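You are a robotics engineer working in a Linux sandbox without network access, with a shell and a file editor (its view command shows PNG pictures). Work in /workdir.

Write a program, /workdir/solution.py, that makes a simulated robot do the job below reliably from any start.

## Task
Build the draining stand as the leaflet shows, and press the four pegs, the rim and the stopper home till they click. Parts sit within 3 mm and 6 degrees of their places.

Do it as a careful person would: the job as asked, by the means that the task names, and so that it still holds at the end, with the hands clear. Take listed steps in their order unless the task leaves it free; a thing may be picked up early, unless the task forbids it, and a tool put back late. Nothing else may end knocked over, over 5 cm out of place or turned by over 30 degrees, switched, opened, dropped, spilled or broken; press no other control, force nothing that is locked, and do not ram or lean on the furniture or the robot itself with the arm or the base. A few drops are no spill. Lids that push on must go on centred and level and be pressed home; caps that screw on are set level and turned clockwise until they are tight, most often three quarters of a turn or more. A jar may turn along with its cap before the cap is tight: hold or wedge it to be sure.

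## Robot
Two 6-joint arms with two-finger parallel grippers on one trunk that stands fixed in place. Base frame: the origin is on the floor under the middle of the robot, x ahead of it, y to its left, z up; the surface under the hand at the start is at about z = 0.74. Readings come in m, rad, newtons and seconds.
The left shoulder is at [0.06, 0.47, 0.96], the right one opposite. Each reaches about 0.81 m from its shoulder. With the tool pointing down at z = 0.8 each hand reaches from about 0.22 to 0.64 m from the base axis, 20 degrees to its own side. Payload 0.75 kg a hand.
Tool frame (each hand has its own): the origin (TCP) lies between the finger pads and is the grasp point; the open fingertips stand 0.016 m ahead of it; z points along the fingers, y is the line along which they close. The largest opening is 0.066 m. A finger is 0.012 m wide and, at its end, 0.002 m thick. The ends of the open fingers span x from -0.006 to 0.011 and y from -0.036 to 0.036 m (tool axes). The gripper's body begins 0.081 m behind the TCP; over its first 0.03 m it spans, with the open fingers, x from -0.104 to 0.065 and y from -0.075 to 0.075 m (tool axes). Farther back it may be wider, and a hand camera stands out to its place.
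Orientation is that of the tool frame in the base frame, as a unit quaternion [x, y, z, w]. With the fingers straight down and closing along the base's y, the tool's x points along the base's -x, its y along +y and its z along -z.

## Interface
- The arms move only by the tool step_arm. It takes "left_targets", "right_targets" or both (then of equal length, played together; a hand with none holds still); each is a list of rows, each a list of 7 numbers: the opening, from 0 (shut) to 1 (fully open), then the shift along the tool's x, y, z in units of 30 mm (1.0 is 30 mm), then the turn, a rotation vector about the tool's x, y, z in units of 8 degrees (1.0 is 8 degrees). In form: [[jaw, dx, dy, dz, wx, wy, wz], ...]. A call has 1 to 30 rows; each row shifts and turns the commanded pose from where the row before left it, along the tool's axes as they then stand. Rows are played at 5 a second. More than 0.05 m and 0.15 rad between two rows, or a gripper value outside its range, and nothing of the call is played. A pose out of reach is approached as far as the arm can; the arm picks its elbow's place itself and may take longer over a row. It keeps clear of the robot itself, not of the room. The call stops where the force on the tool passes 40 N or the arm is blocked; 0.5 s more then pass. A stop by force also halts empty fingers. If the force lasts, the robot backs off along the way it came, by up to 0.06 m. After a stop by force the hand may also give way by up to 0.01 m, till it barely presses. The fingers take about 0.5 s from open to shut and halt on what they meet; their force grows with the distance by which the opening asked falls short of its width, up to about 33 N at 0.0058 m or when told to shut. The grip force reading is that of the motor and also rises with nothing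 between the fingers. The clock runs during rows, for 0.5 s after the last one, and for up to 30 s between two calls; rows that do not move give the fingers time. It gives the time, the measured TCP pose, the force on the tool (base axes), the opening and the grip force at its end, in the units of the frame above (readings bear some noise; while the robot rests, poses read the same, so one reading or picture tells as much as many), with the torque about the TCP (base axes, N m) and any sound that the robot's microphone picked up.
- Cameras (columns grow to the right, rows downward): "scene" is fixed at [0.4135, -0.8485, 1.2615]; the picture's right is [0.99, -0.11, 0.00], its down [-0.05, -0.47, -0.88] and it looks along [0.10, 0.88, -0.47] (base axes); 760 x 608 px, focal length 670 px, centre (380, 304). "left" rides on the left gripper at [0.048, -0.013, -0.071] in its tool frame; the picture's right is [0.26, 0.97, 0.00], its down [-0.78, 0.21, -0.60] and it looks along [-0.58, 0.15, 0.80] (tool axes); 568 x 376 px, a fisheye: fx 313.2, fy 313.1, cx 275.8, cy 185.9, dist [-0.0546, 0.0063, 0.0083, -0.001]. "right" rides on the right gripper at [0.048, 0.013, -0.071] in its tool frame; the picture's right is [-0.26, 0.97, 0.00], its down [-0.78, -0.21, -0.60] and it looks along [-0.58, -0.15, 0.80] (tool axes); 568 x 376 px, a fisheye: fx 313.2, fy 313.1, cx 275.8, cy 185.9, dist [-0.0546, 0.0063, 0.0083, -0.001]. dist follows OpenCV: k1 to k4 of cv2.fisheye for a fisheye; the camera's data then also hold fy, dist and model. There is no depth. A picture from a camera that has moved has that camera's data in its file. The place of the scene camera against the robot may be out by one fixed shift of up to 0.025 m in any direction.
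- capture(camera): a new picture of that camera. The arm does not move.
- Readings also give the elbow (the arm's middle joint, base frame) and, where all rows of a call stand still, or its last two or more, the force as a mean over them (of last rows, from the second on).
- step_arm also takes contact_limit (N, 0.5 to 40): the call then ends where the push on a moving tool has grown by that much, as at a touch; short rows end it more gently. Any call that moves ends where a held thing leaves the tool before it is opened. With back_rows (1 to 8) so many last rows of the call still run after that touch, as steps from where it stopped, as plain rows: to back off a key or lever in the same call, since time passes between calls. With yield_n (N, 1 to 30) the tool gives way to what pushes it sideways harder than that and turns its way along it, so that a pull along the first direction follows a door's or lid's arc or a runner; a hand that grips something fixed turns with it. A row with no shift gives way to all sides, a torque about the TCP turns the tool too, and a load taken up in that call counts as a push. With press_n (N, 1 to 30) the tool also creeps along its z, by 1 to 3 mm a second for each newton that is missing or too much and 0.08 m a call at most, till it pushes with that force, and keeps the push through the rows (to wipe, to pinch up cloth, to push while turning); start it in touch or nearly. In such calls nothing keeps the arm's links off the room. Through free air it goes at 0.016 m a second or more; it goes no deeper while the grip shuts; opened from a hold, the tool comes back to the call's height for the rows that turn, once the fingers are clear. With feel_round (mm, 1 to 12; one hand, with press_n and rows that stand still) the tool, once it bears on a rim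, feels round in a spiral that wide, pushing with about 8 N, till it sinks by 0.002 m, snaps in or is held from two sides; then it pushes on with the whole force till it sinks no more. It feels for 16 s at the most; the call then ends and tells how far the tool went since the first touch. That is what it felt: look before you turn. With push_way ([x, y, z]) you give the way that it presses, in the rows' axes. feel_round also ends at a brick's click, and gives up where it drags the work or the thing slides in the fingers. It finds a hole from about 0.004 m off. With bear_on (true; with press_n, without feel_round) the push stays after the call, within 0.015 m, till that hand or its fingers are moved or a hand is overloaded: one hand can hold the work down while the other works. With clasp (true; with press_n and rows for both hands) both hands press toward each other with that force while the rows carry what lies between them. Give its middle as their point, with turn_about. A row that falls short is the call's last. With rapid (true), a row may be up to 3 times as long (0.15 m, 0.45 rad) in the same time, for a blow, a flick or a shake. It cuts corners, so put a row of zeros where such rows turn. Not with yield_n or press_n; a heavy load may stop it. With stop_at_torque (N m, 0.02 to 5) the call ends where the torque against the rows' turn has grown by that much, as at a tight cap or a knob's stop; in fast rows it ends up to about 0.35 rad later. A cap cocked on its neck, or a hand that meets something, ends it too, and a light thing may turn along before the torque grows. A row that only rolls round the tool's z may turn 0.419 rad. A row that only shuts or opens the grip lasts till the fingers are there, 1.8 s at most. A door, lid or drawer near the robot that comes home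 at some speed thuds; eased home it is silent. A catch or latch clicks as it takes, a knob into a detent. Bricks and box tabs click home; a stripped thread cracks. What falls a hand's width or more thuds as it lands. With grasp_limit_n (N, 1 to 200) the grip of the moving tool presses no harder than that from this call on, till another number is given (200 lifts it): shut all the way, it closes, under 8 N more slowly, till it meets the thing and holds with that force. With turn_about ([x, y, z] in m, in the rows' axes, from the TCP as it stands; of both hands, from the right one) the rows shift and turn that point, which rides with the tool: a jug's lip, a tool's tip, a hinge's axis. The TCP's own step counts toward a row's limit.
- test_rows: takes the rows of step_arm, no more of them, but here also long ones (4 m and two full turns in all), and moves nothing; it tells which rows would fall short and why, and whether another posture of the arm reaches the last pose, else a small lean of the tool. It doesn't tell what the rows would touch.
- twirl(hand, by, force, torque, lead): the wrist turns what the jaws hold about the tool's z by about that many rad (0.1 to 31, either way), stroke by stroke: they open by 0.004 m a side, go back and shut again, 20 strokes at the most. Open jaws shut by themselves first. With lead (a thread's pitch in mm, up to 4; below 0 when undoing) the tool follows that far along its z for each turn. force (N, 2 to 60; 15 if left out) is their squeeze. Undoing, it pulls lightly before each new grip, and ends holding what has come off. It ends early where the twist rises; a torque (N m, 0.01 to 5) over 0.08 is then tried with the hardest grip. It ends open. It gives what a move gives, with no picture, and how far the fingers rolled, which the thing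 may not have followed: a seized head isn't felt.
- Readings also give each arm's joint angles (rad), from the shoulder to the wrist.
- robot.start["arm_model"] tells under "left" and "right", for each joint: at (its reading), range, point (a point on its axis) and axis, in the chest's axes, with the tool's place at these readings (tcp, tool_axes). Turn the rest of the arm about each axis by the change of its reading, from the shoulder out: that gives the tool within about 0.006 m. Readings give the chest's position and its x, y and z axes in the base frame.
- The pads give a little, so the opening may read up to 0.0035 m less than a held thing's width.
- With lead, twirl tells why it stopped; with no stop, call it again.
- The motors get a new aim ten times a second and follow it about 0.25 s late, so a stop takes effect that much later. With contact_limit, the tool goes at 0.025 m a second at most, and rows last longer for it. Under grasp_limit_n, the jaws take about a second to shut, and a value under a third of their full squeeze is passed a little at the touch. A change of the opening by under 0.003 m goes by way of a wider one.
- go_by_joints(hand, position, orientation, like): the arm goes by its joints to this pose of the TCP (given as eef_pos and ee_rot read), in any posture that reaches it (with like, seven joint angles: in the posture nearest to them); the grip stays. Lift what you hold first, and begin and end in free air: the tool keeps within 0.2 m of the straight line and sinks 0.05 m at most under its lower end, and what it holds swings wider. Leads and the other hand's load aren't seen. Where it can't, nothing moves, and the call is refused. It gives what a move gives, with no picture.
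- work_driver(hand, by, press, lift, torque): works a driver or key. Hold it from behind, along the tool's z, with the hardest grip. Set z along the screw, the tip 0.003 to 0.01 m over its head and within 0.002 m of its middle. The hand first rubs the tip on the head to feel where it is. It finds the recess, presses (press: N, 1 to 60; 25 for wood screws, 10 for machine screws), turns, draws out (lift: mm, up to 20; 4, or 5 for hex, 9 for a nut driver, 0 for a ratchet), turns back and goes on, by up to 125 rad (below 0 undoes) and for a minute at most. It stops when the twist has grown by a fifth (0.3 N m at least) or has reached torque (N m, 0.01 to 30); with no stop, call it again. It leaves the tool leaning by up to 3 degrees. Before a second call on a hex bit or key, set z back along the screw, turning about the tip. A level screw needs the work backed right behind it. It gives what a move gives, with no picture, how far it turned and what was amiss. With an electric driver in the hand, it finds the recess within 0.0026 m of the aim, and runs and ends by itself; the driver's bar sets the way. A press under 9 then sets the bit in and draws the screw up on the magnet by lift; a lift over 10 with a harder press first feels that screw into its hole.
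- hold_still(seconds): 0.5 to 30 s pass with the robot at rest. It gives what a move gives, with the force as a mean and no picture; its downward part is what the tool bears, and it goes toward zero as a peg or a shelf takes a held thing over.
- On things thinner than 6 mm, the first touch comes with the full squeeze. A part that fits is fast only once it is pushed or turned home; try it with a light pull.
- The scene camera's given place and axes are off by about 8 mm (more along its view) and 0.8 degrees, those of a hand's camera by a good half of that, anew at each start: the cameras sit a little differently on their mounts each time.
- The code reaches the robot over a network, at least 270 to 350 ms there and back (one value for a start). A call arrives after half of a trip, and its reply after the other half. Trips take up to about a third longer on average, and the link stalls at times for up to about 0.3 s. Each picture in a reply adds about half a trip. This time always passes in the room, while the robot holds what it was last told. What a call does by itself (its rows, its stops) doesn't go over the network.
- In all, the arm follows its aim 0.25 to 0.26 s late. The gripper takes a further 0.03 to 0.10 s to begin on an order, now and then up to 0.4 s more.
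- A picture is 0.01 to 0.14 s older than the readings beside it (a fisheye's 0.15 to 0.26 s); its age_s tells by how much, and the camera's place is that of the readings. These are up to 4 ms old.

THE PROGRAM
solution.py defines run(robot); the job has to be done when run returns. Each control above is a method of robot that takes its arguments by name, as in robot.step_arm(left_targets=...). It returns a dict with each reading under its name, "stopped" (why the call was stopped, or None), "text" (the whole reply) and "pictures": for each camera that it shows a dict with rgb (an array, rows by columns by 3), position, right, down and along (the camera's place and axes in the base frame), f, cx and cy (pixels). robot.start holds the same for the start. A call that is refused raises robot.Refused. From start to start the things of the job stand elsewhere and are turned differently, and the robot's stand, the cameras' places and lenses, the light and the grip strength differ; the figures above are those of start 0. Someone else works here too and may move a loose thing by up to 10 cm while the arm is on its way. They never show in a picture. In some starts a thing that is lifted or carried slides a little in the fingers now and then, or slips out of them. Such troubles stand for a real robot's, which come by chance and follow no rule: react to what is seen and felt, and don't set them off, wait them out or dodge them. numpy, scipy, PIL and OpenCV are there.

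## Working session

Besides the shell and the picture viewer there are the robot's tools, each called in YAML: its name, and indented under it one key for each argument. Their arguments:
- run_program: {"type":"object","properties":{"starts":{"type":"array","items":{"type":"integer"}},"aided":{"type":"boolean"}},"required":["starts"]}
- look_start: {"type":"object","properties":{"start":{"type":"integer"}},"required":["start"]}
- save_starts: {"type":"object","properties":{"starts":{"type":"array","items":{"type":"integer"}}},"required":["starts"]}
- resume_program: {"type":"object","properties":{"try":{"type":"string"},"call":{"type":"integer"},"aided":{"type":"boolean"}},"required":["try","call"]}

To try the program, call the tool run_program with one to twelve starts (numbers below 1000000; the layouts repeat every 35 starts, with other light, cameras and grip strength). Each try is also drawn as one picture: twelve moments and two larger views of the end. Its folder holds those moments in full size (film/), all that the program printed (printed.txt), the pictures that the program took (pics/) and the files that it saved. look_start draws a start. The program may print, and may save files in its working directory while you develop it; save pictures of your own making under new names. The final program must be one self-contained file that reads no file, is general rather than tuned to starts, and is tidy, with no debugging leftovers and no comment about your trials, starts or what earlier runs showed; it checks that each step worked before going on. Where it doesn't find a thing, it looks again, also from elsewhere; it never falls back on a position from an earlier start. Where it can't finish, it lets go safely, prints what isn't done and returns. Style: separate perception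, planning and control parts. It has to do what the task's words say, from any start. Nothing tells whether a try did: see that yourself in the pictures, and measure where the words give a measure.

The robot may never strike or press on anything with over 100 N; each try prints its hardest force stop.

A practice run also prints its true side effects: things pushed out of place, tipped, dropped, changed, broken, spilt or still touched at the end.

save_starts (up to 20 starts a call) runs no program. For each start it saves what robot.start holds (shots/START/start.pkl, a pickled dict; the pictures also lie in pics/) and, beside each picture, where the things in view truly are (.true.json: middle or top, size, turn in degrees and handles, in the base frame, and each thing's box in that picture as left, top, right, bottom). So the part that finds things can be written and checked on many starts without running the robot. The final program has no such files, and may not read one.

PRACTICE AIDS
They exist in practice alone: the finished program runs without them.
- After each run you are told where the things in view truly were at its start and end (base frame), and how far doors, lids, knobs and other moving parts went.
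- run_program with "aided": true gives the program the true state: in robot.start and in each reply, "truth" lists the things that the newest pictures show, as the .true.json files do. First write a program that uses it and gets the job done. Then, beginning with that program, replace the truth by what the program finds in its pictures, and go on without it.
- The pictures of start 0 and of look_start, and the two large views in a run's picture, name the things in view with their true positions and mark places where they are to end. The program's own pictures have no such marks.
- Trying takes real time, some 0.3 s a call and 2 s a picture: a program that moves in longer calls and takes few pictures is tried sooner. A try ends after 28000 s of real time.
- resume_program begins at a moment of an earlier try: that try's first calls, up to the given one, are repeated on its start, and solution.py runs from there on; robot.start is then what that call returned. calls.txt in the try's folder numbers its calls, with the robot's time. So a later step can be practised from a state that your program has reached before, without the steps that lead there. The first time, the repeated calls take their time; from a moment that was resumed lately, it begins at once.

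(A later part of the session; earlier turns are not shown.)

```bash
cd /workdir; cat src/j_grasping.py src/c_parts.py
```

```text
from i_planning import *  # DEV
# ======================================================================================
# Planning, part 3: how to grip a thing so that it can be both picked up and put in its place.
# ======================================================================================

DOWNWARD = turn(EY * np.pi)
HOVER = 45 * MM
LEANS = np.arange(-170, 181, 10) * DEG


@dataclass
class Grasp:
    """A pose of the tool in a thing's frame, and the opening with which the fingers come to it."""
    arm: Arm
    hold: Hold
    tool: np.ndarray
    gap: float
    cost: float = 0.0

    @property
    def width(self):
        return self.hold.width * MM


def spins(kind):
    """The turns about its axis after which a part fits as well as before."""
    count = 24 if kind.round else kind.folds
    return pose(rotation=about_z(np.arange(count) * 2 * np.pi / count))


def ends(kind):
    """The ways up in which a part fits: the sleeve's ends are alike."""
    return [np.eye(4)] + [pose(EZ * kind.shape.high[2], UPTURNED)] * (kind is SLEEVE)


def gripping(hold, lean, half_turns=0):
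    point = pose(np.array(hold.point) * MM, about_z(hold.facing + half_turns * np.pi) @ about_y(lean) @ DOWNWARD)
    return point @ pose((-PINCH[0], 0, hold.depth * MM - FINGER_END))


def openings(hold):
    return [min((hold.width + spare) * MM, OPENING) for spare in (17, 9)]


def awkwardness(arm, tools, rise):
    """The cost of the postures at poses of the tool and straight above them; infinite where out of reach."""
    low, high = arm.solve(tools), arm.solve(shifted(tools, rise * EZ))
    fine = within_limits(arm, low) & within_limits(arm, high) & (tools[..., 2, 2] < -0.15) & (np.abs(high - low).max(axis=-1) < 0.7)
    lean = np.arccos(np.clip(-tools[..., 2, 2], -1, 1))
    return np.where(fine, strain(arm, np.nan_to_num(low)) + 0.3 * strain(arm, np.nan_to_num(high)) + 0.8 * lean ** 2, np.inf)


def tightness(room, tools, least):
    """The cost of having little room at poses of the tool and on the way up from them; infinite with less than the least."""
    ladder = shifted(tools[:, None], np.outer([0, 0.3, 1], HOVER * EZ))
    gaps = room.clearance(room.arm.solve(ladder).reshape(-1, 6)).reshape(-1, 3)
    return np.where(gaps.min(axis=1) > least, 0.5 * ramp(-gaps[:, 0], -4 * MM, 0) + 0.5 * ramp(-gaps[:, 1], -5 * MM, 0), np.inf)


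def cheapest(room, tools, costs, least=0.8 * MM):
    """The index and the whole cost of the best among poses of the tool."""
    best = (None, np.inf)
    order = np.argsort(costs)[:np.isfinite(costs).sum()]
    for batch in np.array_split(order, len(order) // 4 + 1):
        if not len(batch) or costs[batch[0]] > best[1] - 0.3:
            break
        total = costs[batch] + tightness(room, tools[batch], least)
        if total.min() < best[1]:
            best = (batch[np.argmin(total)], total.min())
    return best


def release_gap(width):
    return min(width + 8 * MM, OPENING)


def choose_grasp(scene, arm, thing, places, source=None, holds=None, beat=np.inf):
    """The best grasp of a thing, at its pose or at source, with which it can be put at one of some places; None if there is none."""
    kind, source, families = thing.kind, thing.pose if source is None else source, []
    turns = spins(kind)
    for end, hold in itertools.product(ends(kind), holds or kind.holds):
        for lean, half_turns in itertools.product(LEANS, range(2 if kind is BASE else 1)):
            tool = gripping(hold, lean, half_turns)
            picks = source @ end @ turns @ tool
            if picks[:, 2, 2].min() < -0.15:
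                puts = (places[:, None] @ turns @ tool).reshape(-1, 4, 4) if len(places) else picks
                costs = awkwardness(arm, picks, HOVER), awkwardness(arm, puts, HOVER + kind.entry * MM)
                families.append((hold.cost + costs[0].min() + costs[1].min(), hold, picks, puts, costs))
    best, rooms = None, {}

    def room(gap, putting):
        if (gap, putting) not in rooms:
            rooms[gap, putting] = Room(scene, arm, gap, scene.stand() if putting and kind is BASE else (thing,), alone=True)
            rooms[gap, putting].obstacles += [] if putting else [(thing.shape, source)]
        return rooms[gap, putting]

    for least, hold, picks, puts, costs in sorted(families, key=lambda family: family[0]):
        if least >= (best.cost - 0.4 if best else beat):
            break
        put_cost = cheapest(room(release_gap(hold.width * MM), True), puts, costs[1])[1] if len(places) else 0
        for narrow, gap in enumerate(openings(hold) if np.isfinite(put_cost) else ()):
            k, pick_cost = cheapest(room(gap, False), picks, costs[0])
            cost = hold.cost + pick_cost + put_cost + 0.3 * narrow
            if cost < (best.cost if best else beat):
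                best = Grasp(arm, hold, inverse(source) @ picks[k], gap, cost)
    return best


def choose_placing(scene, thing, places, width):
    """Of the places for a held thing and their like turns, the one that its arm can best put it at; None if there is none."""
    arm, kind = thing.holder, thing.kind
    options = np.concatenate([(places[:, None] @ spins(kind) @ end).reshape(-1, 4, 4) for end in ends(kind)])
    tools = options @ inverse(thing.unknown.value)
    costs = awkwardness(arm, tools, HOVER + kind.entry * MM) + 0.05 * np.nan_to_num(np.abs(arm.solve(tools) - arm.joints).max(axis=1))
    k, _ = cheapest(Room(scene, arm, release_gap(width), load=False, alone=True), tools, costs, -1.5 * MM)
    return None if k is None else options[k]


def best_grasp(scene, thing, places, source=None, holds=None, beat=np.inf):
    """The best grasp of a thing with either of the free arms."""
    best, at = None, (thing.pose if source is None else source)[:3, 3]
    for arm in sorted(scene.free_arms(), key=lambda each: norm(each.chain.shoulder - at)):
        best = choose_grasp(scene, arm, thing, places, source, holds, best.cost - 0.3 if best else beat) or best
    return best


# ======================================================================================
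# Planning, part 4: where the base should stand for a step, and where things can be put aside.
# ======================================================================================


def gap_between(shape, place, bodies):
    """The distance of a thing from the nearest of some others."""
    points, gaps = carry(place, shape.skin[::2]), [1.0]
    for other, other_place in bodies:
        if norm(carry(other_place, other.middle) - carry(place, shape.middle)) < other.size + shape.size + 0.06:
            gaps.append(other.distance(carry(inverse(other_place), points)).min())
    return min(gaps)


def lanes(scene, shift):
    """The room that the base sweeps on its way, ahead or back and then sideways, as obstacles."""
    place, swept = scene.base.pose, []
    for leg in (shift * EX, shift * EY):
        half = BASE.shape.high[:2] + np.abs(leg @ place[:3, :2]) / 2
        swept.append((Shape([], [Block(*half / MM, 0, 100)]), shifted(place, leg / 2)))
        place = shifted(place, leg)
    return swept


def in_the_way(scene, shift):
    """The things that the base would run into."""
    swept, standing = lanes(scene, shift), lanes(scene, 0 * shift)
    return [thing for thing in scene.known(scene.mat, *scene.stand()) if not (thing.holder or thing.rests_on)
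            and (gap := gap_between(thing.shape, thing.pose, swept)) < 5 * MM
            and gap < gap_between(thing.shape, thing.pose, standing) - 1 * MM]


def seat_effort(arm, kind, places):
    """How awkward it is at best to put a part at each of some places, with nothing in the way."""
    tools = np.array([gripping(hold, lean) for hold in kind.holds for lean in LEANS if abs(lean) < 1.1])
    extra = np.repeat([hold.cost for hold in kind.holds], len(tools) // len(kind.holds))
    options = places[:, None, None] @ spins(kind)[::2 if kind.round else 1, None] @ tools
    return (awkwardness(arm, options, HOVER + kind.entry * MM) + extra).min(axis=(1, 2)).clip(max=6)


def choose_shift(scene, steps):
    """By how much the base is best slid for some steps; it is to stay on the mat."""
    base = scene.base
    outline = carry(inverse(scene.mat.pose) @ base.pose, corners(*BASE.shape.high[:2] / MM, 0, 0) * MM)
    slack = outline[:, 0].min() + MAT.shape.high[0] - 4 * MM
    backs = [0.0] + [way for way in (0.5 * slack, slack) if way > 0.025] if slack > -0.015 else [slack]
    sideways = [0.0] + [side * way for way in (0.03, 0.045, 0.07, 0.1, 0.13) for side in (1, -1)]
    shifts = np.array([(-x, y, 0) for x in backs for y in sideways])
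    efforts = np.array([np.min([seat_effort(arm, step.part.kind, shifted(step.place, shifts)) for arm in near_arms(scene, step.part)], axis=0)
                        for step in steps]) ** 2
    costs = efforts.max(axis=0) + 0.5 * efforts.mean(axis=0) + 0.8 * np.count_nonzero(shifts, axis=1)
    costs += [sum(np.inf if thing in scene.holders else 0.5 for thing in in_the_way(scene, shift)) for shift in shifts]
    return shifts[np.argmin(costs)]


def free_spots(scene, thing, rotations, keep_out):
    """Poses in which a thing would rest flat and clear of all else, the handiest first."""
    shape, mat = thing.shape, scene.mat.pose
    bodies = scene.bodies(thing, scene.mat) + [(EASEL, mat)] + lanes(scene, np.zeros(3))
    options = []
    for x, y in itertools.product(np.arange(-0.14, 0.25, 0.025), np.arange(-0.5, 0.53, 0.025)):
        at = carry(mat, (x, y, 0))
        reach = min(norm((at - arm.chain.shoulder)[:2]) for arm in scene.arms)
        options.append((4 * max(reach - 0.45, 0) + norm(at - thing.middle) + 0.6 * norm(at - scene.base.middle), at))
    for _, at in sorted(options, key=lambda option: option[0]):
        if min(other.distance(carry(inverse(place), at[None] + 10 * MM * EZ))[0] for other, place in bodies) < 30 * MM:
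            continue
        for rotation in rotations:
            place = resting(shape, rotation, at[0], at[1], scene.level(at))
            outline = carry(place, corners(*(shape.high - shape.middle)[:2] / MM + 6, 0, shape.high[2] / MM) * MM)
            around = (outline[:, None] + corners(20, 20, 0, 0) * MM * (scene.level(at) < MAT_TOP)).reshape(-1, 3)
            on_table = carry(inverse(mat), outline)[:, 0].min() > -MAT.shape.high[0] - 5 * MM
            if on_table and np.ptp(scene.level(around)) == 0 and gap_between(shape, place, bodies) > 24 * MM \
                    and gap_between(shape, place, keep_out) > 15 * MM:
                yield place


def plan_staging(scene, thing, keep_out=(), onward=None):
    """A grasp and a free spot for a thing; with onward, a spot from which it can be taken on to that place."""
    kind, rotation = thing.kind, thing.pose[:3, :3]
    rests = [UPRIGHT] * (kind not in (HOOP, PEG)) + [rest for rest in kind.rests if abs(rest[2] @ rotation[2]) > 0.8 or abs(rest[2, 2] - rotation[2, 2]) < 0.3]
    best = (np.inf, None, None)
    for number, rest in enumerate(rests[:1] + [rest for rest in rests[1:] if rest is not UPRIGHT]):
        yaws = [0] if kind.round and abs(rest[2, 2]) > 0.9 else np.arange(0, 180 if rest is UPRIGHT else 360, 30) * DEG
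        for place in itertools.islice(free_spots(scene, thing, [turn(EZ * yaw) @ rest for yaw in yaws], keep_out), 0, 90, 3):
            first = best_grasp(scene, thing, place[None], beat=best[0] - 0.2)
            second = first and (best_grasp(scene, thing, onward[None], place, beat=best[0] - first.cost) if onward is not None else first)
            if second and first.cost + second.cost + 0.2 * number < best[0]:
                best = (first.cost + second.cost + 0.2 * number, first, place)
    return best


# ======================================================================================
# Planning, part 5: the steps of the leaflet.
# ======================================================================================


def feet_of(kind, place):
    """The points on which a part stands at a pose."""
    upturned = kind is SLEEVE and place[2, 2] < 0
    return carry(place, np.array(kind.feet) * MM + upturned * kind.shape.high[2] * EZ)


@dataclass(eq=False)
class Step:
    """A part and its seat on the base. The parts of the carriers form that seat."""
    base: Thing
    part: Thing
    seat: np.ndarray
    carriers: tuple = ()
    clicked: bool = False
    presses: int = 0            # how often the part has been pushed with all the force that is used

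    @property
    def done(self):
        return self.part.rests_on is self.base

    @property
    def place(self):
        """Where the part belongs, given how the carriers have come to sit."""
        drifts = [step.part.middle - carry(step.place, step.part.shape.middle) for step in self.carriers]
        return shifted(self.base.pose @ self.seat, np.mean(drifts or [np.zeros(3)], axis=0).clip(-1.5 * MM, 1.5 * MM) * (1, 1, 0))

    @property
    def release_place(self):
        return shifted(self.place, self.part.kind.drop * MM * EZ)

    def errors(self):
        """How far the part's feet are beside their places, how far the higher one is above its place, and how much it leans."""
        kind, place = self.part.kind, self.part.pose
        feet, homes = feet_of(kind, place), feet_of(kind, self.place)
        offsets = min(feet - homes, feet - homes[::-1], key=norm)
        lean = angle_between(place[:3, 2] * (np.sign(place[2, 2]) if kind is SLEEVE else 1), EZ)
        return np.linalg.norm(offsets[:, :2], axis=1).max(), offsets[:, 2].max(), lean

    @property
    def height(self):
        return self.errors()[1]

    @property
    def engaged(self):
        """Whether the part has passed the mouth of its seat."""
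        beside, above, lean = self.errors()
        return beside < 5 * MM and above < (self.part.kind.entry - 4) * MM and lean < 8 * DEG

    @property
    def home(self):
        beside, above, lean = self.errors()
        return beside < 2.8 * MM and abs(above) < 2.8 * MM and lean < 5 * DEG

    @property
    def fast(self):
        """Whether a part that clicks has done so, or has stood several hard pushes without."""
        return self.clicked or not self.part.kind.clicks or self.presses >= 3

    def tool(self, turned, height):
        """The tool's pose that holds the part some millimetres above its seat, turned as it is in a given pose."""
        kind = self.part.kind
        shift = feet_of(kind, self.place).mean(axis=0) - feet_of(kind, turned).mean(axis=0) + height * MM * EZ
        return shifted(turned, shift) @ inverse(self.part.unknown.value)

    def nearest_place(self):
        """Of the like poses in which the part is home, the one nearest to its present pose."""
        kind, now = self.part.kind, self.part.pose
        end = max(ends(kind), key=lambda option: option[2, 2] * now[2, 2])
        if kind.round:
            return pose((self.place @ end)[:3, 3], turn_between(now[:3, 2], end[:3, 2]) @ now[:3, :3])
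        return min(self.place @ spins(kind), key=lambda option: norm(difference(option, now)[3:]))


def near_arms(scene, thing):
    """The arm that holds a thing; else the nearest to it, and the other one too if it is about as near."""
    if thing.holder:
        return [thing.holder]
    reach = {arm: norm(arm.chain.shoulder - thing.middle) for arm in scene.arms}
    return [arm for arm in sorted(reach, key=reach.get) if reach[arm] < min(reach.values()) + 0.15]


def leaflet(scene):
    """The steps in the leaflet's order, in three stretches; for each stretch the base may stand elsewhere."""
    def steps(parts, seats, carriers=()):
        shoulder = near_arms(scene, parts[0])[0].chain.shoulder
        parts = sorted(parts, key=lambda part: (not part.found, norm(part.middle - scene.base.middle)))
        seats = sorted(seats, key=lambda place: -norm((scene.base.pose @ place)[:3, 3] - shoulder))
        return [Step(scene.base, part, place, carriers) for part, place in zip(parts, seats)]

    rails, sleeve, bar = steps(scene.rails, RAIL_SEATS), steps([scene.sleeve], [SLEEVE_SEAT]), steps([scene.bar], [BAR_SEAT])
    return [rails + steps(scene.hoops, HOOP_SEATS, rails),
            steps([scene.grid], [GRID_SEAT]) + sleeve + steps([scene.rim], [RIM_SEAT], sleeve) + steps([scene.stopper], [STOPPER_SEAT]),
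            bar + steps(scene.pegs, PEG_SEATS, bar)]
from b_shapes import *  # DEV
# ======================================================================================
# The kit and the gripper, in millimetres.
# ======================================================================================


def slab(half_x, half_y, low, high, colour, spacing=3.1, x=0, y=0, outline=(OUTLINE, 1.0), crease=0.6):
    profile = [(-3, low), (0, low), (0, high), (-3, high)]
    return Sweep(rectangle(half_x, half_y, spacing, 0, x, y), profile, colour, {2: crease} if crease else None, outline)


def mat_shape(half_x=158.8, half_y=398.0, thickness=12.0):
    return Shape([slab(half_x, half_y, -thickness, 0, BLUE, 6.3, crease=0)], [Block(half_x, half_y, -thickness, 0)])


def hoop_holder_shape(half_x=50.0, half_y=105.0, wall=30.0, height=22.0):
    middles = (wall / 2 - half_x, half_x - wall / 2)
    return Shape([slab(wall / 2, half_y, 0, height, WOOD, 3.3, x) for x in middles],
                 [Block(wall / 2, half_y, 0, height, x) for x in middles] + [Block(half_x, half_y, 0, 4)])


def peg_holder_shape(half_x=25.0, half_y=95.0, height=22.0):
    return Shape([slab(half_x, half_y, 0, height, WOOD, 3.3)], [Block(half_x, half_y, 0, height)])


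def base_shape(half_x=145.0, half_y=100.0, corner=13.0, wall=17.0, undercut=3.1, floor=6.5,
               row_x=-33.9, rail_y=36.7, bar_y=-62.0, stud=3.7, stud_top=19.6,
               cup_x=103.9, cup_y=44.8, cup=32.6, cup_bore=28.6, cup_top=19.4,
               spout_x=103.8, spout_y=-54.7, spout_bore=4.0, spout_top=19.3):
    studs = [(row_x + end, y) for end in (-92, 92) for y in (rail_y - 35, rail_y + 35, bar_y)] + [(cup_x, cup_y)]
    side = [(-5, 0), (-undercut, 0), (0, wall - 2), (-1, wall), (-4, wall)]
    drawing = [Sweep(rectangle(half_x, half_y, 3.1, corner), side, WHITE),
               Sweep(circle(60, cup_x, cup_y), [(cup, floor), (cup, cup_top), (cup_bore, cup_top), (cup_bore, floor)],
                     WHITE, {1: 0.4, 2: 0.4}, None),
               Holes([(spout_x, spout_y, spout_top)], EZ, spout_bore, WHITE, count=24)]
    drawing += [Sweep(circle(10, x, y), [(stud, floor), (stud, stud_top), (0, stud_top)], WHITE, {1: 0.3}, None) for x, y in studs]
    solids = [Block(half_x - 4, half_y - 4, 0, floor), Tube(cup_bore, cup, 0, cup_top, cup_x, cup_y),
              Tube(0, 7, 0, spout_top - 1, spout_x, spout_y)]
    solids += [Block(2, half_y - 5, 3, wall - 0.5, side * (half_x - 2.5)) for side in (1, -1)]
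    solids += [Block(half_x - 5, 2, 3, wall - 0.5, 0, side * (half_y - 2.5)) for side in (1, -1)]
    return Shape(drawing, solids + [Tube(0, 4, 0, stud_top, x, y) for x, y in studs])


def drilled_shape(half_y, height, holes, hole, end_hole, sunk, colour):
    mouths = Holes([(x, 0, height - sunk) for x in (*holes, -92, 92)], EZ, [hole] * len(holes) + [end_hole] * 2, colour)
    return Shape([slab(102, half_y, 0, height, colour, 2.6), mouths], [Block(102, half_y, 0, height)])


RAIL_HOLES = (-70, -42, -14, 14, 42, 70)
BAR_HOLES = (-66, -22, 22, 66)


def rail_shape(half_y=11.0, height=18.0, hole=4.36, end_hole=4.33, sunk=1.0):
    return drilled_shape(half_y, height, RAIL_HOLES, hole, end_hole, sunk, WOOD)


def bar_shape(half_y=14.0, height=20.0, hole=6.32, end_hole=4.35, sunk=0.7):
    return drilled_shape(half_y, height, BAR_HOLES, hole, end_hole, sunk, BROWN)


def hoop_shape(half=35.0, wire=4.0, top=90.0):
    spring = top - wire - half
    leg, angle = np.linspace(3, spring, 20), np.linspace(0, np.pi, 42)[1:-1]
    line = np.vstack([np.c_[0 * leg - half, 0 * leg, leg], np.c_[-half * np.cos(angle), 0 * angle, spring + half * np.sin(angle)],
                      np.c_[0 * leg + half, 0 * leg, leg[::-1]]])
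    feet = [Sweep(circle(10, x), [(0, 0), (wire - 1, 0), (wire, 1)], GREEN) for x in (-half, half)]
    return Shape([Wire(line, wire, GREEN)] + feet, [Beads(line, wire)])


def peg_shape(shaft=6.0, cap=6.9, cap_low=85.0, cap_high=96.5, tip=3.9, length=100.0, point=4.5):
    return Shape([Sweep(circle(16), [(0, 0), (point, 0), (shaft, 2), (shaft, cap_low)], WOOD),
                  Sweep(circle(20), [(shaft, cap_low), (cap, cap_low), (cap, cap_high), (tip, length), (0, length)], GREEN)],
                 [Tube(0, shaft, 0, length - 2), Tube(0, cap, cap_low, cap_high), Tube(0, tip, 0, length)])


def grid_shape(radius=24.5, ring=20.0, hub=8.8, bore=4.5, height=7.8):
    return Shape([Sweep(circle(56), [(ring, 0), (radius, 0), (radius, height), (ring, height)], GREEN, {2: 0.5}),
                  Sweep(circle(40), [(radius, height), (ring, height), (ring, 0)], GREEN, {1: 0.6}, None),
                  Sweep(circle(20), [(hub, 0), (hub, height), (bore, height), (bore, 0)], GREEN, {1: 0.5, 2: 1.0}, None)],
                 [Tube(0, radius, 0, height - 0.5)])


def sleeve_shape(radius=28.5, bore=25.5, height=85.0, first_row=20.5, row_pitch=11.0, spot=2.0):
    bearings = [(k + row / 2) * 2 * np.pi / 18 for row in range(5) for k in range(18)]
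    axes = np.c_[np.cos(bearings), np.sin(bearings), np.zeros(90)]
    centres = radius * axes + np.outer(np.repeat(first_row + row_pitch * np.arange(5), 18), EZ)
    wall = [(bore, 1), (bore, 0), (radius, 0), (radius, height), (bore, height), (bore, height - 1)]
    return Shape([Sweep(circle(64), wall, STEEL, {1: 0.5, 2: 0.5, 3: 1.0, 4: 1.0}, (SEAM, 0.25)),
                  Holes(centres, axes, spot, STEEL, SPOT, 0.7, 4)], [Tube(bore, radius, 0, height)])


def rim_shape(flange=28.8, spigot=25.0, bore=22.0, shoulder=7.3, height=15.4):
    profile = [(bore, 1), (bore, 0), (spigot, 0), (spigot, shoulder), (flange, shoulder), (flange, height), (bore, height), (bore, 1)]
    return Shape([Sweep(circle(56), profile, GREEN, {5: 0.6}, (OUTLINE, 1.0)),
                  Sweep(circle(48), [(flange, height), (bore, height), (bore, 0)], GREEN, {1: 0.7}, None)],
                 [Tube(bore, spigot, 0, height), Tube(bore, flange, shoulder, height)])


def stopper_shape(radius=12.0, top=9.6, height=20.0, shoulder=17.6, bore=7.3):
    return Shape([Sweep(circle(36), [(bore, 0), (radius, 0), (radius, shoulder), (top, height), (0, height)], BLACK),
                  Holes([(0, 0, 0)], -EZ, bore, BLACK, weight=0.7)], [Tube(0, radius, 0, shoulder), Tube(0, top, 0, height)])


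@dataclass
class Hold:
    """A place to grip a thing: a point on it, the width there along its y, and how far past it the fingertips go."""
    point: tuple
    width: float
    depth: float
    cost: float = 0.0
    facing: float = 0.0                 # turns that y about the thing's z


@dataclass(eq=False)
class Kind:
    """A kind of thing. folds: how often it looks the same in a turn about z (0: round)."""
    name: str
    shape: Shape
    colour: int
    folds: int
    rests: tuple = (np.eye(3),)         # how it may lie on a level surface
    holds: tuple = ()
    entry: float = 0.0                  # mm from where it first meets its seat to where it is home
    clicks: bool = False
    feet: tuple = ((0, 0, 0),)          # the points that have to meet the seat
    drop: float = 0.0                   # mm above its seat at which the fingers have no more room and let go

    @property
    def round(self):
        return self.folds in (0, 18)


UPRIGHT, ON_SIDE, UPTURNED = np.eye(3), turn(EX * np.pi / 2), turn(EX * np.pi)


def holds_along(width, z):
    return tuple(Hold((x, 0, z), width, 5, abs(x) / 25) for x in (0, -14, 14, -28, 28, -42, 42))


HOOP_HOLDS = (Hold((0, 0, 86), 8, 7), *(Hold((x, 0, 50), 8, depth, 1.0, np.pi / 2) for x in (-35, 35) for depth in (2.5, -0.5)))

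MAT = Kind("mat", mat_shape(), BLUE, 2)
HOOP_HOLDER = Kind("hoop holder", hoop_holder_shape(), WOOD, 2)
PEG_HOLDER = Kind("peg holder", peg_holder_shape(), WOOD, 2)
BASE = Kind("base", base_shape(), WHITE, 1)
RAIL = Kind("rail", rail_shape(), WOOD, 2, holds=holds_along(22, 10), entry=14, feet=((-92, 0, 0), (92, 0, 0)))
BAR = Kind("peg bar", bar_shape(), BROWN, 2, holds=holds_along(28, 11), entry=14, feet=RAIL.feet)
HOOP = Kind("hoop", hoop_shape(), GREEN, 2, (ON_SIDE,), HOOP_HOLDS, 17.5, feet=((-35, 0, 0), (35, 0, 0)))
PEG = Kind("peg", peg_shape(), WOOD, 0, (ON_SIDE,), (Hold((0, 0, 91), 13.8, 4), Hold((0, 0, 74), 12, 4, 0.2), Hold((0, 0, 74), 12, 0.5, 0.6)), 16, True)
GRID = Kind("grid", grid_shape(), GREEN, 0, holds=(Hold((0, 0, 4.8), 49, 2.5), Hold((0, 0, 7.3), 49, 2.5, 0.3)), entry=14, drop=11.5)
SLEEVE = Kind("sleeve", sleeve_shape(), STEEL, 18, (UPRIGHT, ON_SIDE), (Hold((0, 0, 72), 57, 6), Hold((0, 0, 52), 57, 6, 0.3)), 14)
RIM = Kind("rim", rim_shape(), GREEN, 0, (UPRIGHT, UPTURNED), (Hold((0, 0, 12), 57.6, 3),), 7.5, True)
STOPPER = Kind("stopper", stopper_shape(), BLACK, 0, (UPRIGHT, ON_SIDE, UPTURNED), (Hold((0, 0, 12), 24, 4),), 14, True)

CARRIERS = (BASE, HOOP_HOLDER, PEG_HOLDER)

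WALL_HOLDS = [Hold((x, y, 12.5), 4, 3.5, facing=facing) for x, y, facing in
              ((0, -97.5, 0), (0, 97.5, 0), (-143, 0, np.pi / 2), (143, 0, np.pi / 2))]

# The room that the leaflet on its easel may take up, in the mat's frame.
EASEL = Shape([], [Block(150, 215, -12, 70, 365), Block(130, 215, -12, 290, 385)])

# How the kit is laid out: roughly where the mat lies, the base and the holders on the mat, the hoops and pegs in their holders.
MAT_PLACE = pose((0.48, 0.05, 0.752))
BASE_PLACE = flat_pose(0.0457, 0, 0, -np.pi / 2)
HOOP_HOLDER_PLACE, PEG_HOLDER_PLACE = pose((0.0707, 0.2798, 0)), pose((0.1057, -0.2797, 0))
HOOP_SLOTS = [pose((0, (36 * k - 90) * MM, 4 * MM)) for k in range(6)]
PEG_SLOTS = [pose((0, (67.5 - 45 * k) * MM, 4 * MM)) for k in range(4)]

# Where the parts belong, in the frame of the base.
FLOOR, ROW_X, RAIL_Y, BAR_Y, CUP, SPOUT = 6.8, -34.1, 36.8, -61.8, (103.9, 44.8), (103.8, -54.7)


def seat(x, y, z, yaw=0.0):
    return flat_pose(x * MM, y * MM, z * MM, yaw)


RAIL_SEATS = [seat(ROW_X, RAIL_Y + side, FLOOR) for side in (35, -35)]
HOOP_SEATS = [seat(ROW_X + x, RAIL_Y, FLOOR + 0.7, np.pi / 2) for x in RAIL_HOLES[::-1]]
GRID_SEAT = SLEEVE_SEAT = seat(*CUP, FLOOR)
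RIM_SEAT = seat(*CUP, FLOOR + 77.5)
STOPPER_SEAT = seat(*SPOUT, FLOOR)
BAR_SEAT = seat(ROW_X, BAR_Y, FLOOR)
PEG_SEATS = [seat(ROW_X + x, BAR_Y, FLOOR + 3.9) for x in BAR_HOLES]

TABLE_TOP = 0.74
MAT_TOP = TABLE_TOP + 0.012

OPENING = 0.066
FINGER_END = 15.6 * MM
PINCH = np.array([4, 0, 11]) * MM       # the middle of the fingertips' pads in the tool's frame


def corners(half_x, half_y, low, high, x=0, y=0):
    return np.array(list(itertools.product((x - half_x, x + half_x), (y - half_y, y + half_y), (low, high))), float)


def finger_hulls(gap):
    """Both fingers as the corners of convex pieces, in the tool's frame."""
    middle = [(x, y, -35) for x in (-19.2, 19.1) for y in (5, 24)]
    wedge = [(x, y, 15.6) for x in (-1, 8.9) for y in (0, 2)] + middle
    angle = np.arange(12) * np.pi / 6
    bulge = [(x, y, z) for x, z in (*zip(15 + 13.5 * np.cos(angle), -51.5 + 13.5 * np.sin(angle)), (23.1, -44)) for y in (7, 26.2)]
    root = middle + [(x, y, -85) for x in (-30, 20) for y in (7, 26.2)]
    return [(np.array(piece) * MM + (0, gap / 2, 0)) * (1, side, 1) for piece in (wedge, bulge, root) for side in (1, -1)]


def body_hulls(side):
    """The slide, the hand's camera, the housing opposite and the motor; side is 1 for the left hand."""
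    return [corners(*box) * MM for box in ((24, 72, -111, -81), (15, 14, -98, -64, 50, -13 * side),
                                           (29, 24, -140, -83, -75), (32, 32, -200, -111))]


class FingerEdges:
    """The outlines of the open fingers as their own camera sees them."""

    def edges(self, eye):
        lines = (((8.87, 2.1, 15.6), (19.1, 24, -35), 14, (0, 1, 1)), ((8.87, 0.07, 15.6), (-1, 0.07, 15.6), 5, (0, -1, 1)),
                 ((-1, 0.07, 15.6), (-19, 5, -35), 14, (0, -1, 0)))
        pieces = []
        for (a, b, count, outward), side in itertools.product(lines, (1, -1)):
            mirror, way = np.array([1, side, 1]), np.subtract(b, a)
            points = (a + np.linspace(0.1, 0.85, count)[:, None] * way) * MM + (0, OPENING / 2, 0)
            pieces.append(Edges.of(points * mirror, unit(way) * mirror, -unit(outward) * mirror, BLACK, OUTLINE))
        return pieces


FINGERS = Shape([FingerEdges()], [Block(1, 1, -200, -199)])
```

```bash
cd /workdir; cat src/g_scene.py
```

```text
from f_kinematics import *  # DEV
# ======================================================================================
# Perception, part 3: one Kalman filter over the errors of both arms and the poses of all things.
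# ======================================================================================

FIT_NOISE = scatter(0.08 * MM, 0.06 * DEG)      # what no single picture can tell better
SLACK = np.array([1.2, 1.5, 1.5, 2.0, 2.0, 2.0]) * 1e-3     # rad: joint errors that the arm model misses
SLACK_RANGE = 0.35                              # rad of travel over which they change
USUAL_LOADS = np.array([0, 0.6, 0.7, 0, 0, 0])


def lying_flat(shift, yaw, rise=0.1 * MM, tilt=0.05 * DEG):
    """The covariance of a thing that rests on a level surface."""
    return scatter((shift, shift, rise), (tilt, tilt, yaw))


class Unknown:
    """Six numbers of the belief: a pose, or a value for each joint."""

    def __init__(self, value, span):
        self.value, self.span = value, span

    def nudge(self, step):
        self.value = nudged(self.value, step) if self.value.ndim == 2 else self.value + step


class Belief:
    """The covariance of all unknowns. Rows say how a step depends on the steps of all unknowns."""

    def __init__(self):
        self.unknowns, self.covariance = [], np.zeros((0, 0))

    def add(self, value, covariance):
        size = len(self.covariance)
        self.covariance = np.pad(self.covariance, (0, 6))
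        self.unknowns.append(Unknown(value, slice(size, size + 6)))
        self.loosen(self.unknowns[-1], covariance)
        return self.unknowns[-1]

    def state(self):
        return self.covariance.copy(), [unknown.value for unknown in self.unknowns]

    def restore(self, state):
        self.covariance = state[0].copy()
        for unknown, value in zip(self.unknowns, state[1]):
            unknown.value = value

    def rows(self, *terms):
        rows = np.zeros((6, len(self.covariance)))
        for unknown, matrix in terms:
            rows[:, unknown.span] += matrix
        return rows

    def spread(self, rows):
        return rows @ self.covariance @ rows.T

    def loosen(self, unknown, covariance, keep=1.0):
        """Keeps a share of an unknown's error and adds a new one."""
        self.covariance[unknown.span] *= keep
        self.covariance[:, unknown.span] *= keep
        self.covariance[unknown.span, unknown.span] += covariance

    def rewrite(self, unknown, value, rows):
        """Gives an unknown a new meaning, as a function of the others."""
        across, own = rows @ self.covariance, self.spread(rows)
        self.covariance[unknown.span], self.covariance[:, unknown.span] = across, across.T
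        self.covariance[unknown.span, unknown.span] = own
        unknown.value = value

    def learn(self, rows, information, evidence, noise):
        """Takes in a measurement of a step, given as its information matrix and vector."""
        across = self.covariance @ rows.T
        mix = np.linalg.inv(np.eye(6) + information @ (rows @ across + noise))
        change = across @ mix @ evidence
        self.covariance -= across @ mix @ information @ across.T
        self.covariance = (self.covariance + self.covariance.T) / 2
        for unknown in self.unknowns:
            unknown.nudge(change[unknown.span])


class Arm:
    """Where an arm truly is at given readings: its joints' offsets, its stand and its camera's mount."""

    def __init__(self, name, start, belief):
        self.name, self.belief = name, belief
        self.side = 1 if name == "left" else -1
        self.chain = Chain(start["arm_model"][name], np.array(start["chest position"], float))
        self.lens = Picture(start["pictures"][name])
        self.lens.pose, self.cast = inverse(self.told_tool(start)) @ self.lens.told, np.zeros(2)
        self.lens.block_out(finger_hulls(OPENING))
        self.stand = belief.add(pose(self.chain.shoulder), 0)
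        self.offsets, self.sag, self.slack = (belief.add(np.zeros(6), 0) for _ in range(3))
        self.mount = belief.add(self.lens.pose, scatter(4.5 * MM, 0.3 * DEG))
        self.joints, self.gap = self.chain.backward(self.told_tool(start)), OPENING
        self.distrust()

    def distrust(self):
        """Keeps the estimates of the arm's errors but forgets how sure they were."""
        self.belief.loosen(self.stand, scatter(8 * MM, 0.7 * DEG), keep=0)
        self.belief.loosen(self.offsets, np.diag(np.array([25, 25, 25, 45, 45, 45]) ** 2 * 1e-6), keep=0)
        self.belief.loosen(self.sag, np.diag(np.array([1e-3, 15, 15, 15, 15, 1e-3]) ** 2 * 1e-6), keep=0)
        self.belief.loosen(self.slack, np.diag(SLACK ** 2), keep=0)

    def told_tool(self, reading):
        return pose(reading[self.name + "_eef_pos"], Rotation.from_quat(reading[self.name + "_ee_rot"]).as_matrix())

    def move_to(self, joints):
        keep = np.exp(-norm(joints - self.joints) / SLACK_RANGE)
        self.belief.loosen(self.slack, np.diag(SLACK ** 2) * (1 - keep ** 2), keep)
        self.slack.value = self.slack.value * keep
        self.joints = joints

    def loads(self, joints):
        """How hard gravity turns each joint, between -1 and 1."""
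        upper, fore = np.sin(joints[..., 1] + self.chain.crook), np.sin(joints[..., 1] + joints[..., 2])
        roll, pitch, zero = self.chain.sense * joints[..., 3], joints[..., 4], np.zeros_like(upper)
        level = np.cos(joints[..., 1] + joints[..., 2])
        hand = fore * np.cos(pitch) + level * np.sin(pitch) * np.cos(roll)
        return np.stack([zero, 0.55 * upper + 0.35 * fore + 0.1 * hand, 0.75 * fore + 0.25 * hand,
                         -fore * np.sin(pitch) * np.sin(roll), fore * np.cos(pitch) * np.cos(roll) + level * np.sin(pitch), zero], axis=-1)

    def errors(self, joints):
        return self.offsets.value + self.slack.value + self.sag.value * (self.loads(joints) - USUAL_LOADS)

    def footing(self):
        return self.stand.value @ pose(-self.chain.shoulder)

    def links(self, joints):
        """The true elbow, wrist and tool's pose at given readings."""
        elbow, wrist, tool = self.chain.links(joints + self.errors(joints))
        footing = self.footing()
        return carry(footing, elbow), carry(footing, wrist), footing @ tool

    def tool(self, joints=None):
        return self.links(self.joints if joints is None else joints)[2]

    def camera(self):
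        return self.tool() @ self.mount.value

    def solve(self, tools):
        """The readings at which the tool truly is at one pose or many; NaN where it cannot get there."""
        true = self.chain.backward(inverse(self.footing()) @ tools)
        return true - self.errors(true - self.errors(true))

    def tool_rows(self, point):
        """How the tool's step about a point depends on the arm's unknowns."""
        joints = self.joints + self.errors(self.joints)
        turning = lever(self.tool()[:3, 3], point) @ in_axes(self.stand.value[:3, :3]) @ self.chain.jacobian(joints)
        return self.belief.rows((self.stand, lever(self.stand.value[:3, 3], point)), (self.offsets, turning),
                                (self.slack, turning), (self.sag, turning * (self.loads(self.joints) - USUAL_LOADS)))

    def riding_rows(self, unknown, point):
        """The same for a frame that rides on the tool."""
        tool = self.tool()
        own = lever(carry(tool, unknown.value[:3, 3]), point) @ in_axes(tool[:3, :3])
        return self.tool_rows(point) + self.belief.rows((unknown, own))

    def hulls(self):
        """The gripper and the forearm as convex pieces in the base frame."""
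        elbow, wrist, tool = self.links(self.joints)
        cube = corners(30, 30, -30, 30) * MM
        return [carry(tool, hull) for hull in finger_hulls(self.gap) + body_hulls(self.side)] \
            + [np.vstack([cube + wrist, cube + elbow])]


class Thing:
    """A thing of the job. Its unknown is its pose in the base frame or, while it is held, in the tool's."""

    def __init__(self, kind, belief):
        self.kind, self.shape, self.belief = kind, kind.shape, belief
        self.unknown = belief.add(np.eye(4), 0)
        self.found, self.holder, self.rests_on, self.taken_from = False, None, None, np.eye(4)

    @property
    def pose(self):
        return self.holder.tool() @ self.unknown.value if self.holder else self.unknown.value

    @property
    def middle(self):
        return carry(self.pose, self.shape.middle)

    def rows(self, point):
        if self.holder:
            return self.holder.riding_rows(self.unknown, point)
        return self.belief.rows((self.unknown, lever(self.pose[:3, 3], point)))

    def play(self, covariance, pivot=None, place=None):
        """The covariance of the thing's step from that of a motion about a pivot; a round thing has no spin."""
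        place = self.pose if place is None else place
        middle = carry(place, self.shape.middle)
        to_middle, unspun = lever(middle if pivot is None else pivot, middle), np.eye(6)
        if self.kind.folds == 0:
            unspun[3:, 3:] -= 0.99 * np.outer(place[:3, 2], place[:3, 2])
        matrix = lever(middle, place[:3, 3]) @ unspun @ to_middle
        return matrix @ covariance @ matrix.T

    def spin(self, place, angle):
        """The covariance of a turn about its own axis, for a round thing that shows it."""
        axis = np.r_[0, 0, 0, place[:3, 2]] * (self.kind.folds > 2)
        return np.outer(axis, axis) * angle ** 2

    def sliding(self, shift, angle):
        """The covariance of a held thing's step as it slides and turns between the pads."""
        tool = self.holder.tool()
        axes = in_axes(tool[:3, :3])
        return self.play(axes @ scatter(np.array([1, 0.1, 1]) * shift, np.array([0.35, 1, 0.35]) * angle) @ axes.T, carry(tool, PINCH))

    def doubts(self):
        """Ever wider covariances of a step that the thing may have made unseen."""
        if self.holder:
            return [self.sliding(3 * MM, 6 * DEG), self.sliding(8 * MM, 18 * DEG)]
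        if self.kind in CARRIERS:
            return [lying_flat(4 * MM, 2 * DEG), lying_flat(14 * MM, 4 * DEG), lying_flat(40 * MM, 2 * DEG)]
        if self.rests_on:
            return [self.play(scatter(2 * MM, 3 * DEG))]
        return [self.play(lying_flat(4 * MM, 6 * DEG, 1.5 * MM, 2 * DEG)) + self.spin(self.pose, 5 * DEG),
                self.play(lying_flat(12 * MM, 20 * DEG, 3 * MM, 4 * DEG)) + self.spin(self.pose, 7 * DEG)]

    def expect(self, place, covariance, beside=None):
        """Starts afresh from a pose, which may be known only against another thing."""
        self.found, self.holder, self.rests_on = True, None, None
        self.belief.rewrite(self.unknown, place, beside.rows(place[:3, 3]) if beside else self.belief.rows())
        self.belief.loosen(self.unknown, covariance)

    def attach(self, arm):
        place, tool = self.pose, arm.tool()
        rows = in_axes(tool[:3, :3].T) @ (self.rows(place[:3, 3]) - arm.tool_rows(place[:3, 3]))
        self.belief.rewrite(self.unknown, inverse(tool) @ place, rows)
        self.holder, self.rests_on, self.taken_from = arm, None, place

    def lose(self):
        """Keeps only the place where the thing last was."""
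        self.unknown.value = self.pose
        self.found, self.holder, self.rests_on = False, None, None

    def detach(self):
        place = self.pose
        self.belief.rewrite(self.unknown, place, self.rows(place[:3, 3]))
        self.holder = None


@dataclass(eq=False)
class View:
    """A picture with the arm that took it and the readings of both arms at that time."""
    picture: Picture
    arm: Arm
    postures: dict
    fits: dict

    @cached_property
    def blobs(self):
        return Blobs(self.picture)


class Scene:
    """All that is known about the arms and the things."""

    def __init__(self, start):
        belief = self.belief = Belief()
        self.left, self.right = self.arms = [Arm(name, start, belief) for name in ("left", "right")]
        kinds = [BASE, MAT, HOOP_HOLDER, PEG_HOLDER, BAR, SLEEVE, RIM, GRID, STOPPER] + [RAIL] * 2 + [HOOP] * 6 + [PEG] * 4
        self.things = [Thing(kind, belief) for kind in kinds]
        self.base, self.mat, self.hoop_holder, self.peg_holder, self.bar, self.sleeve, self.rim, self.grid, self.stopper = self.things[:9]
        self.rails, self.hoops, self.pegs = self.things[9:11], self.things[11:17], self.things[17:]
        self.holders = [self.hoop_holder, self.peg_holder]
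        self.surveyed, self.noise = False, FIT_NOISE

    def other(self, arm):
        return self.right if arm is self.left else self.left

    def held(self, arm):
        return next((thing for thing in self.things if thing.holder is arm), None)

    def free_arms(self):
        return [arm for arm in self.arms if not self.held(arm)]

    def level(self, points):
        """The height of the mat or the table under points."""
        local = np.abs(carry(inverse(self.mat.pose), points))
        on_mat = (local[..., 0] < MAT.shape.high[0]) & (local[..., 1] < MAT.shape.high[1])
        return np.where(on_mat, MAT_TOP, TABLE_TOP)

    def riders(self, thing):
        """A thing and the parts that sit on it."""
        return [thing] + [part for part in self.known() if part.rests_on is thing]

    def stand(self):
        return self.riders(self.base)

    def shake(self, things, covariance, motion=np.eye(4)):
        """Moves things together, and allows for a further step of the first one that takes the others along."""
        spread = np.zeros((len(self.belief.covariance), 6))
        for thing in things:
            if thing.holder:
                spread[thing.unknown.span] = in_axes(thing.holder.tool()[:3, :3].T)
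            else:
                self.belief.rewrite(thing.unknown, motion @ thing.pose, in_axes(motion[:3, :3]) @ thing.rows(thing.pose[:3, 3]))
                spread[thing.unknown.span] = lever(things[0].pose[:3, 3], thing.pose[:3, 3])
        self.belief.covariance += spread @ covariance @ spread.T

    def known(self, *but):
        return [thing for thing in self.things if thing.found and thing not in but]

    def bodies(self, *but):
        return [(thing.shape, thing.pose) for thing in self.known(*but)]

    def view(self, arm, data):
        return View(Picture(data, arm.cast), arm, {each: (each.joints, each.gap) for each in self.arms}, {})

    def enter(self, view):
        """Puts the arms where they were for a view, and its camera where it is now believed to have been."""
        for arm, (joints, gap) in view.postures.items():
            arm.move_to(joints)
            arm.gap = gap
        view.picture.pose = view.arm.camera()
        view.picture.block_out([hull for arm in self.arms for hull in arm.hulls()[:6 if arm is view.arm else None]])

    def against_camera(self, view, thing):
        point = thing.pose[:3, 3]
        return thing.rows(point) - view.arm.riding_rows(view.arm.mount, point)

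    def fit(self, view, thing, doubt=0):
        """How a thing fits a view that has been entered; nothing is learnt from it yet."""
        view.picture.pose = view.arm.camera()
        covariance = self.belief.spread(self.against_camera(view, thing)) + self.noise + doubt
        return align(view.picture, thing.shape, thing.pose, covariance, self.bodies(thing), view.blobs)

    def accept(self, view, thing, fit):
        evidence = fit.information @ difference(fit.pose, thing.pose) + fit.pull
        self.belief.learn(self.against_camera(view, thing), fit.information, evidence, self.noise)
        view.picture.pose = view.arm.camera()

    def learn_from(self, views, things):
        for view, thing in itertools.product(views, things):
            fit = view.fits[thing] = self.fit(view, thing)
            if convincing(fit):
                self.accept(view, thing, fit)

    def observe(self, views, *suspects):
        """Learns from all that the views of one moment show, the surest things first; the suspects may have moved."""
        for view in views:
            self.enter(view)
        self.learn_from(views, self.known(*(rider for thing in suspects for rider in self.riders(thing))))
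        for thing in suspects:
            self.track(views, thing)
            self.learn_from(views, self.riders(thing))
        for view in views: hook('observed', self, view)  # DEV

    def support(self, views, thing):
        """How many edge samples of a thing and its riders some views bear out, and what share of those on show."""
        return tally([self.fit(view, rider) for view in views for rider in self.riders(thing)])

    def track(self, views, thing):
        """Tries whether a thing has moved by one of ever wider doubts, and keeps what all the views bear out best."""
        before = chosen = self.belief.state()
        found, agreement = self.support(views, thing)
        was, old = (found, agreement), thing.pose  # DEV
        for doubt, view in itertools.product(thing.doubts(), views):
            if found > 12 and agreement > 0.85:
                break
            self.belief.restore(before)
            fit = self.fit(view, thing, doubt)
            if convincing(fit):
                self.shake(self.riders(thing), doubt)
                self.accept(view, thing, fit)
                more, better = self.support(views, thing)
                if more * better > 1.2 * found * agreement + 2:
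                    chosen, found, agreement = self.belief.state(), more, better
        self.belief.restore(chosen)
        if chosen is not before: hook('say', f'   MOVED {thing.kind.name} {difference(thing.pose, old) * np.repeat([1e3, 1 / DEG], 3)} {was[0]:.0f} {was[1]:.2f} -> {found:.0f} {agreement:.2f}')  # DEV
        hook('tracked', self, thing, found, agreement)  # DEV

    def shows(self, views, thing):
        """Whether some observed views bear out that a thing is where it is believed to be."""
        agreement = tally([view.fits[rider] for view in views for rider in self.riders(thing)])[1]
        return any(convincing(view.fits[thing]) for view in views) and (thing.kind not in CARRIERS or agreement > 0.55)

    def fit_mount(self, arm, views):
        """Finds the camera's place on the gripper from the outlines of the open fingers."""
        data = dict(views[0].picture.data, rgb=np.median([view.picture.rgb for view in views], axis=0))
        picture = Picture(data)
        picture.colours[BLACK] = ramp(picture.smooth.max(axis=2), 100, 60)
        rows = -self.belief.rows((arm.mount, lever(arm.mount.value[:3, 3], np.zeros(3))))
        for noise in (scatter(1 * MM, 0.3 * DEG), FIT_NOISE):
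            picture.pose = arm.mount.value
            fit = refine(picture, FINGERS, np.eye(4), np.eye(4), self.belief.spread(rows) + FIT_NOISE, (), (45, 30, 18, 10, 5, 3, 2))
            self.belief.learn(rows, fit.information, fit.information @ difference(fit.pose, np.eye(4)) + fit.pull, noise)
        arm.lens.pose = arm.mount.value
        arm.lens.block_out(finger_hulls(OPENING) + finger_hulls(OPENING - 6 * MM))


def convincing(fit):
    return fit is not None and fit.agreement > 0.45 and fit.found > 12 and fit.surprise < 7


def tally(fits):
    """The number of edge samples that some fits found in their places, and their share of all on show."""
    found, shown = (sum(getattr(fit, name) for fit in fits if fit) for name in ("found", "shown"))
    return found, found / max(shown, 1)


def hook(*args):  # DEV
    for f in HOOKS: f(*args)  # DEV
HOOKS = []  # DEV
```

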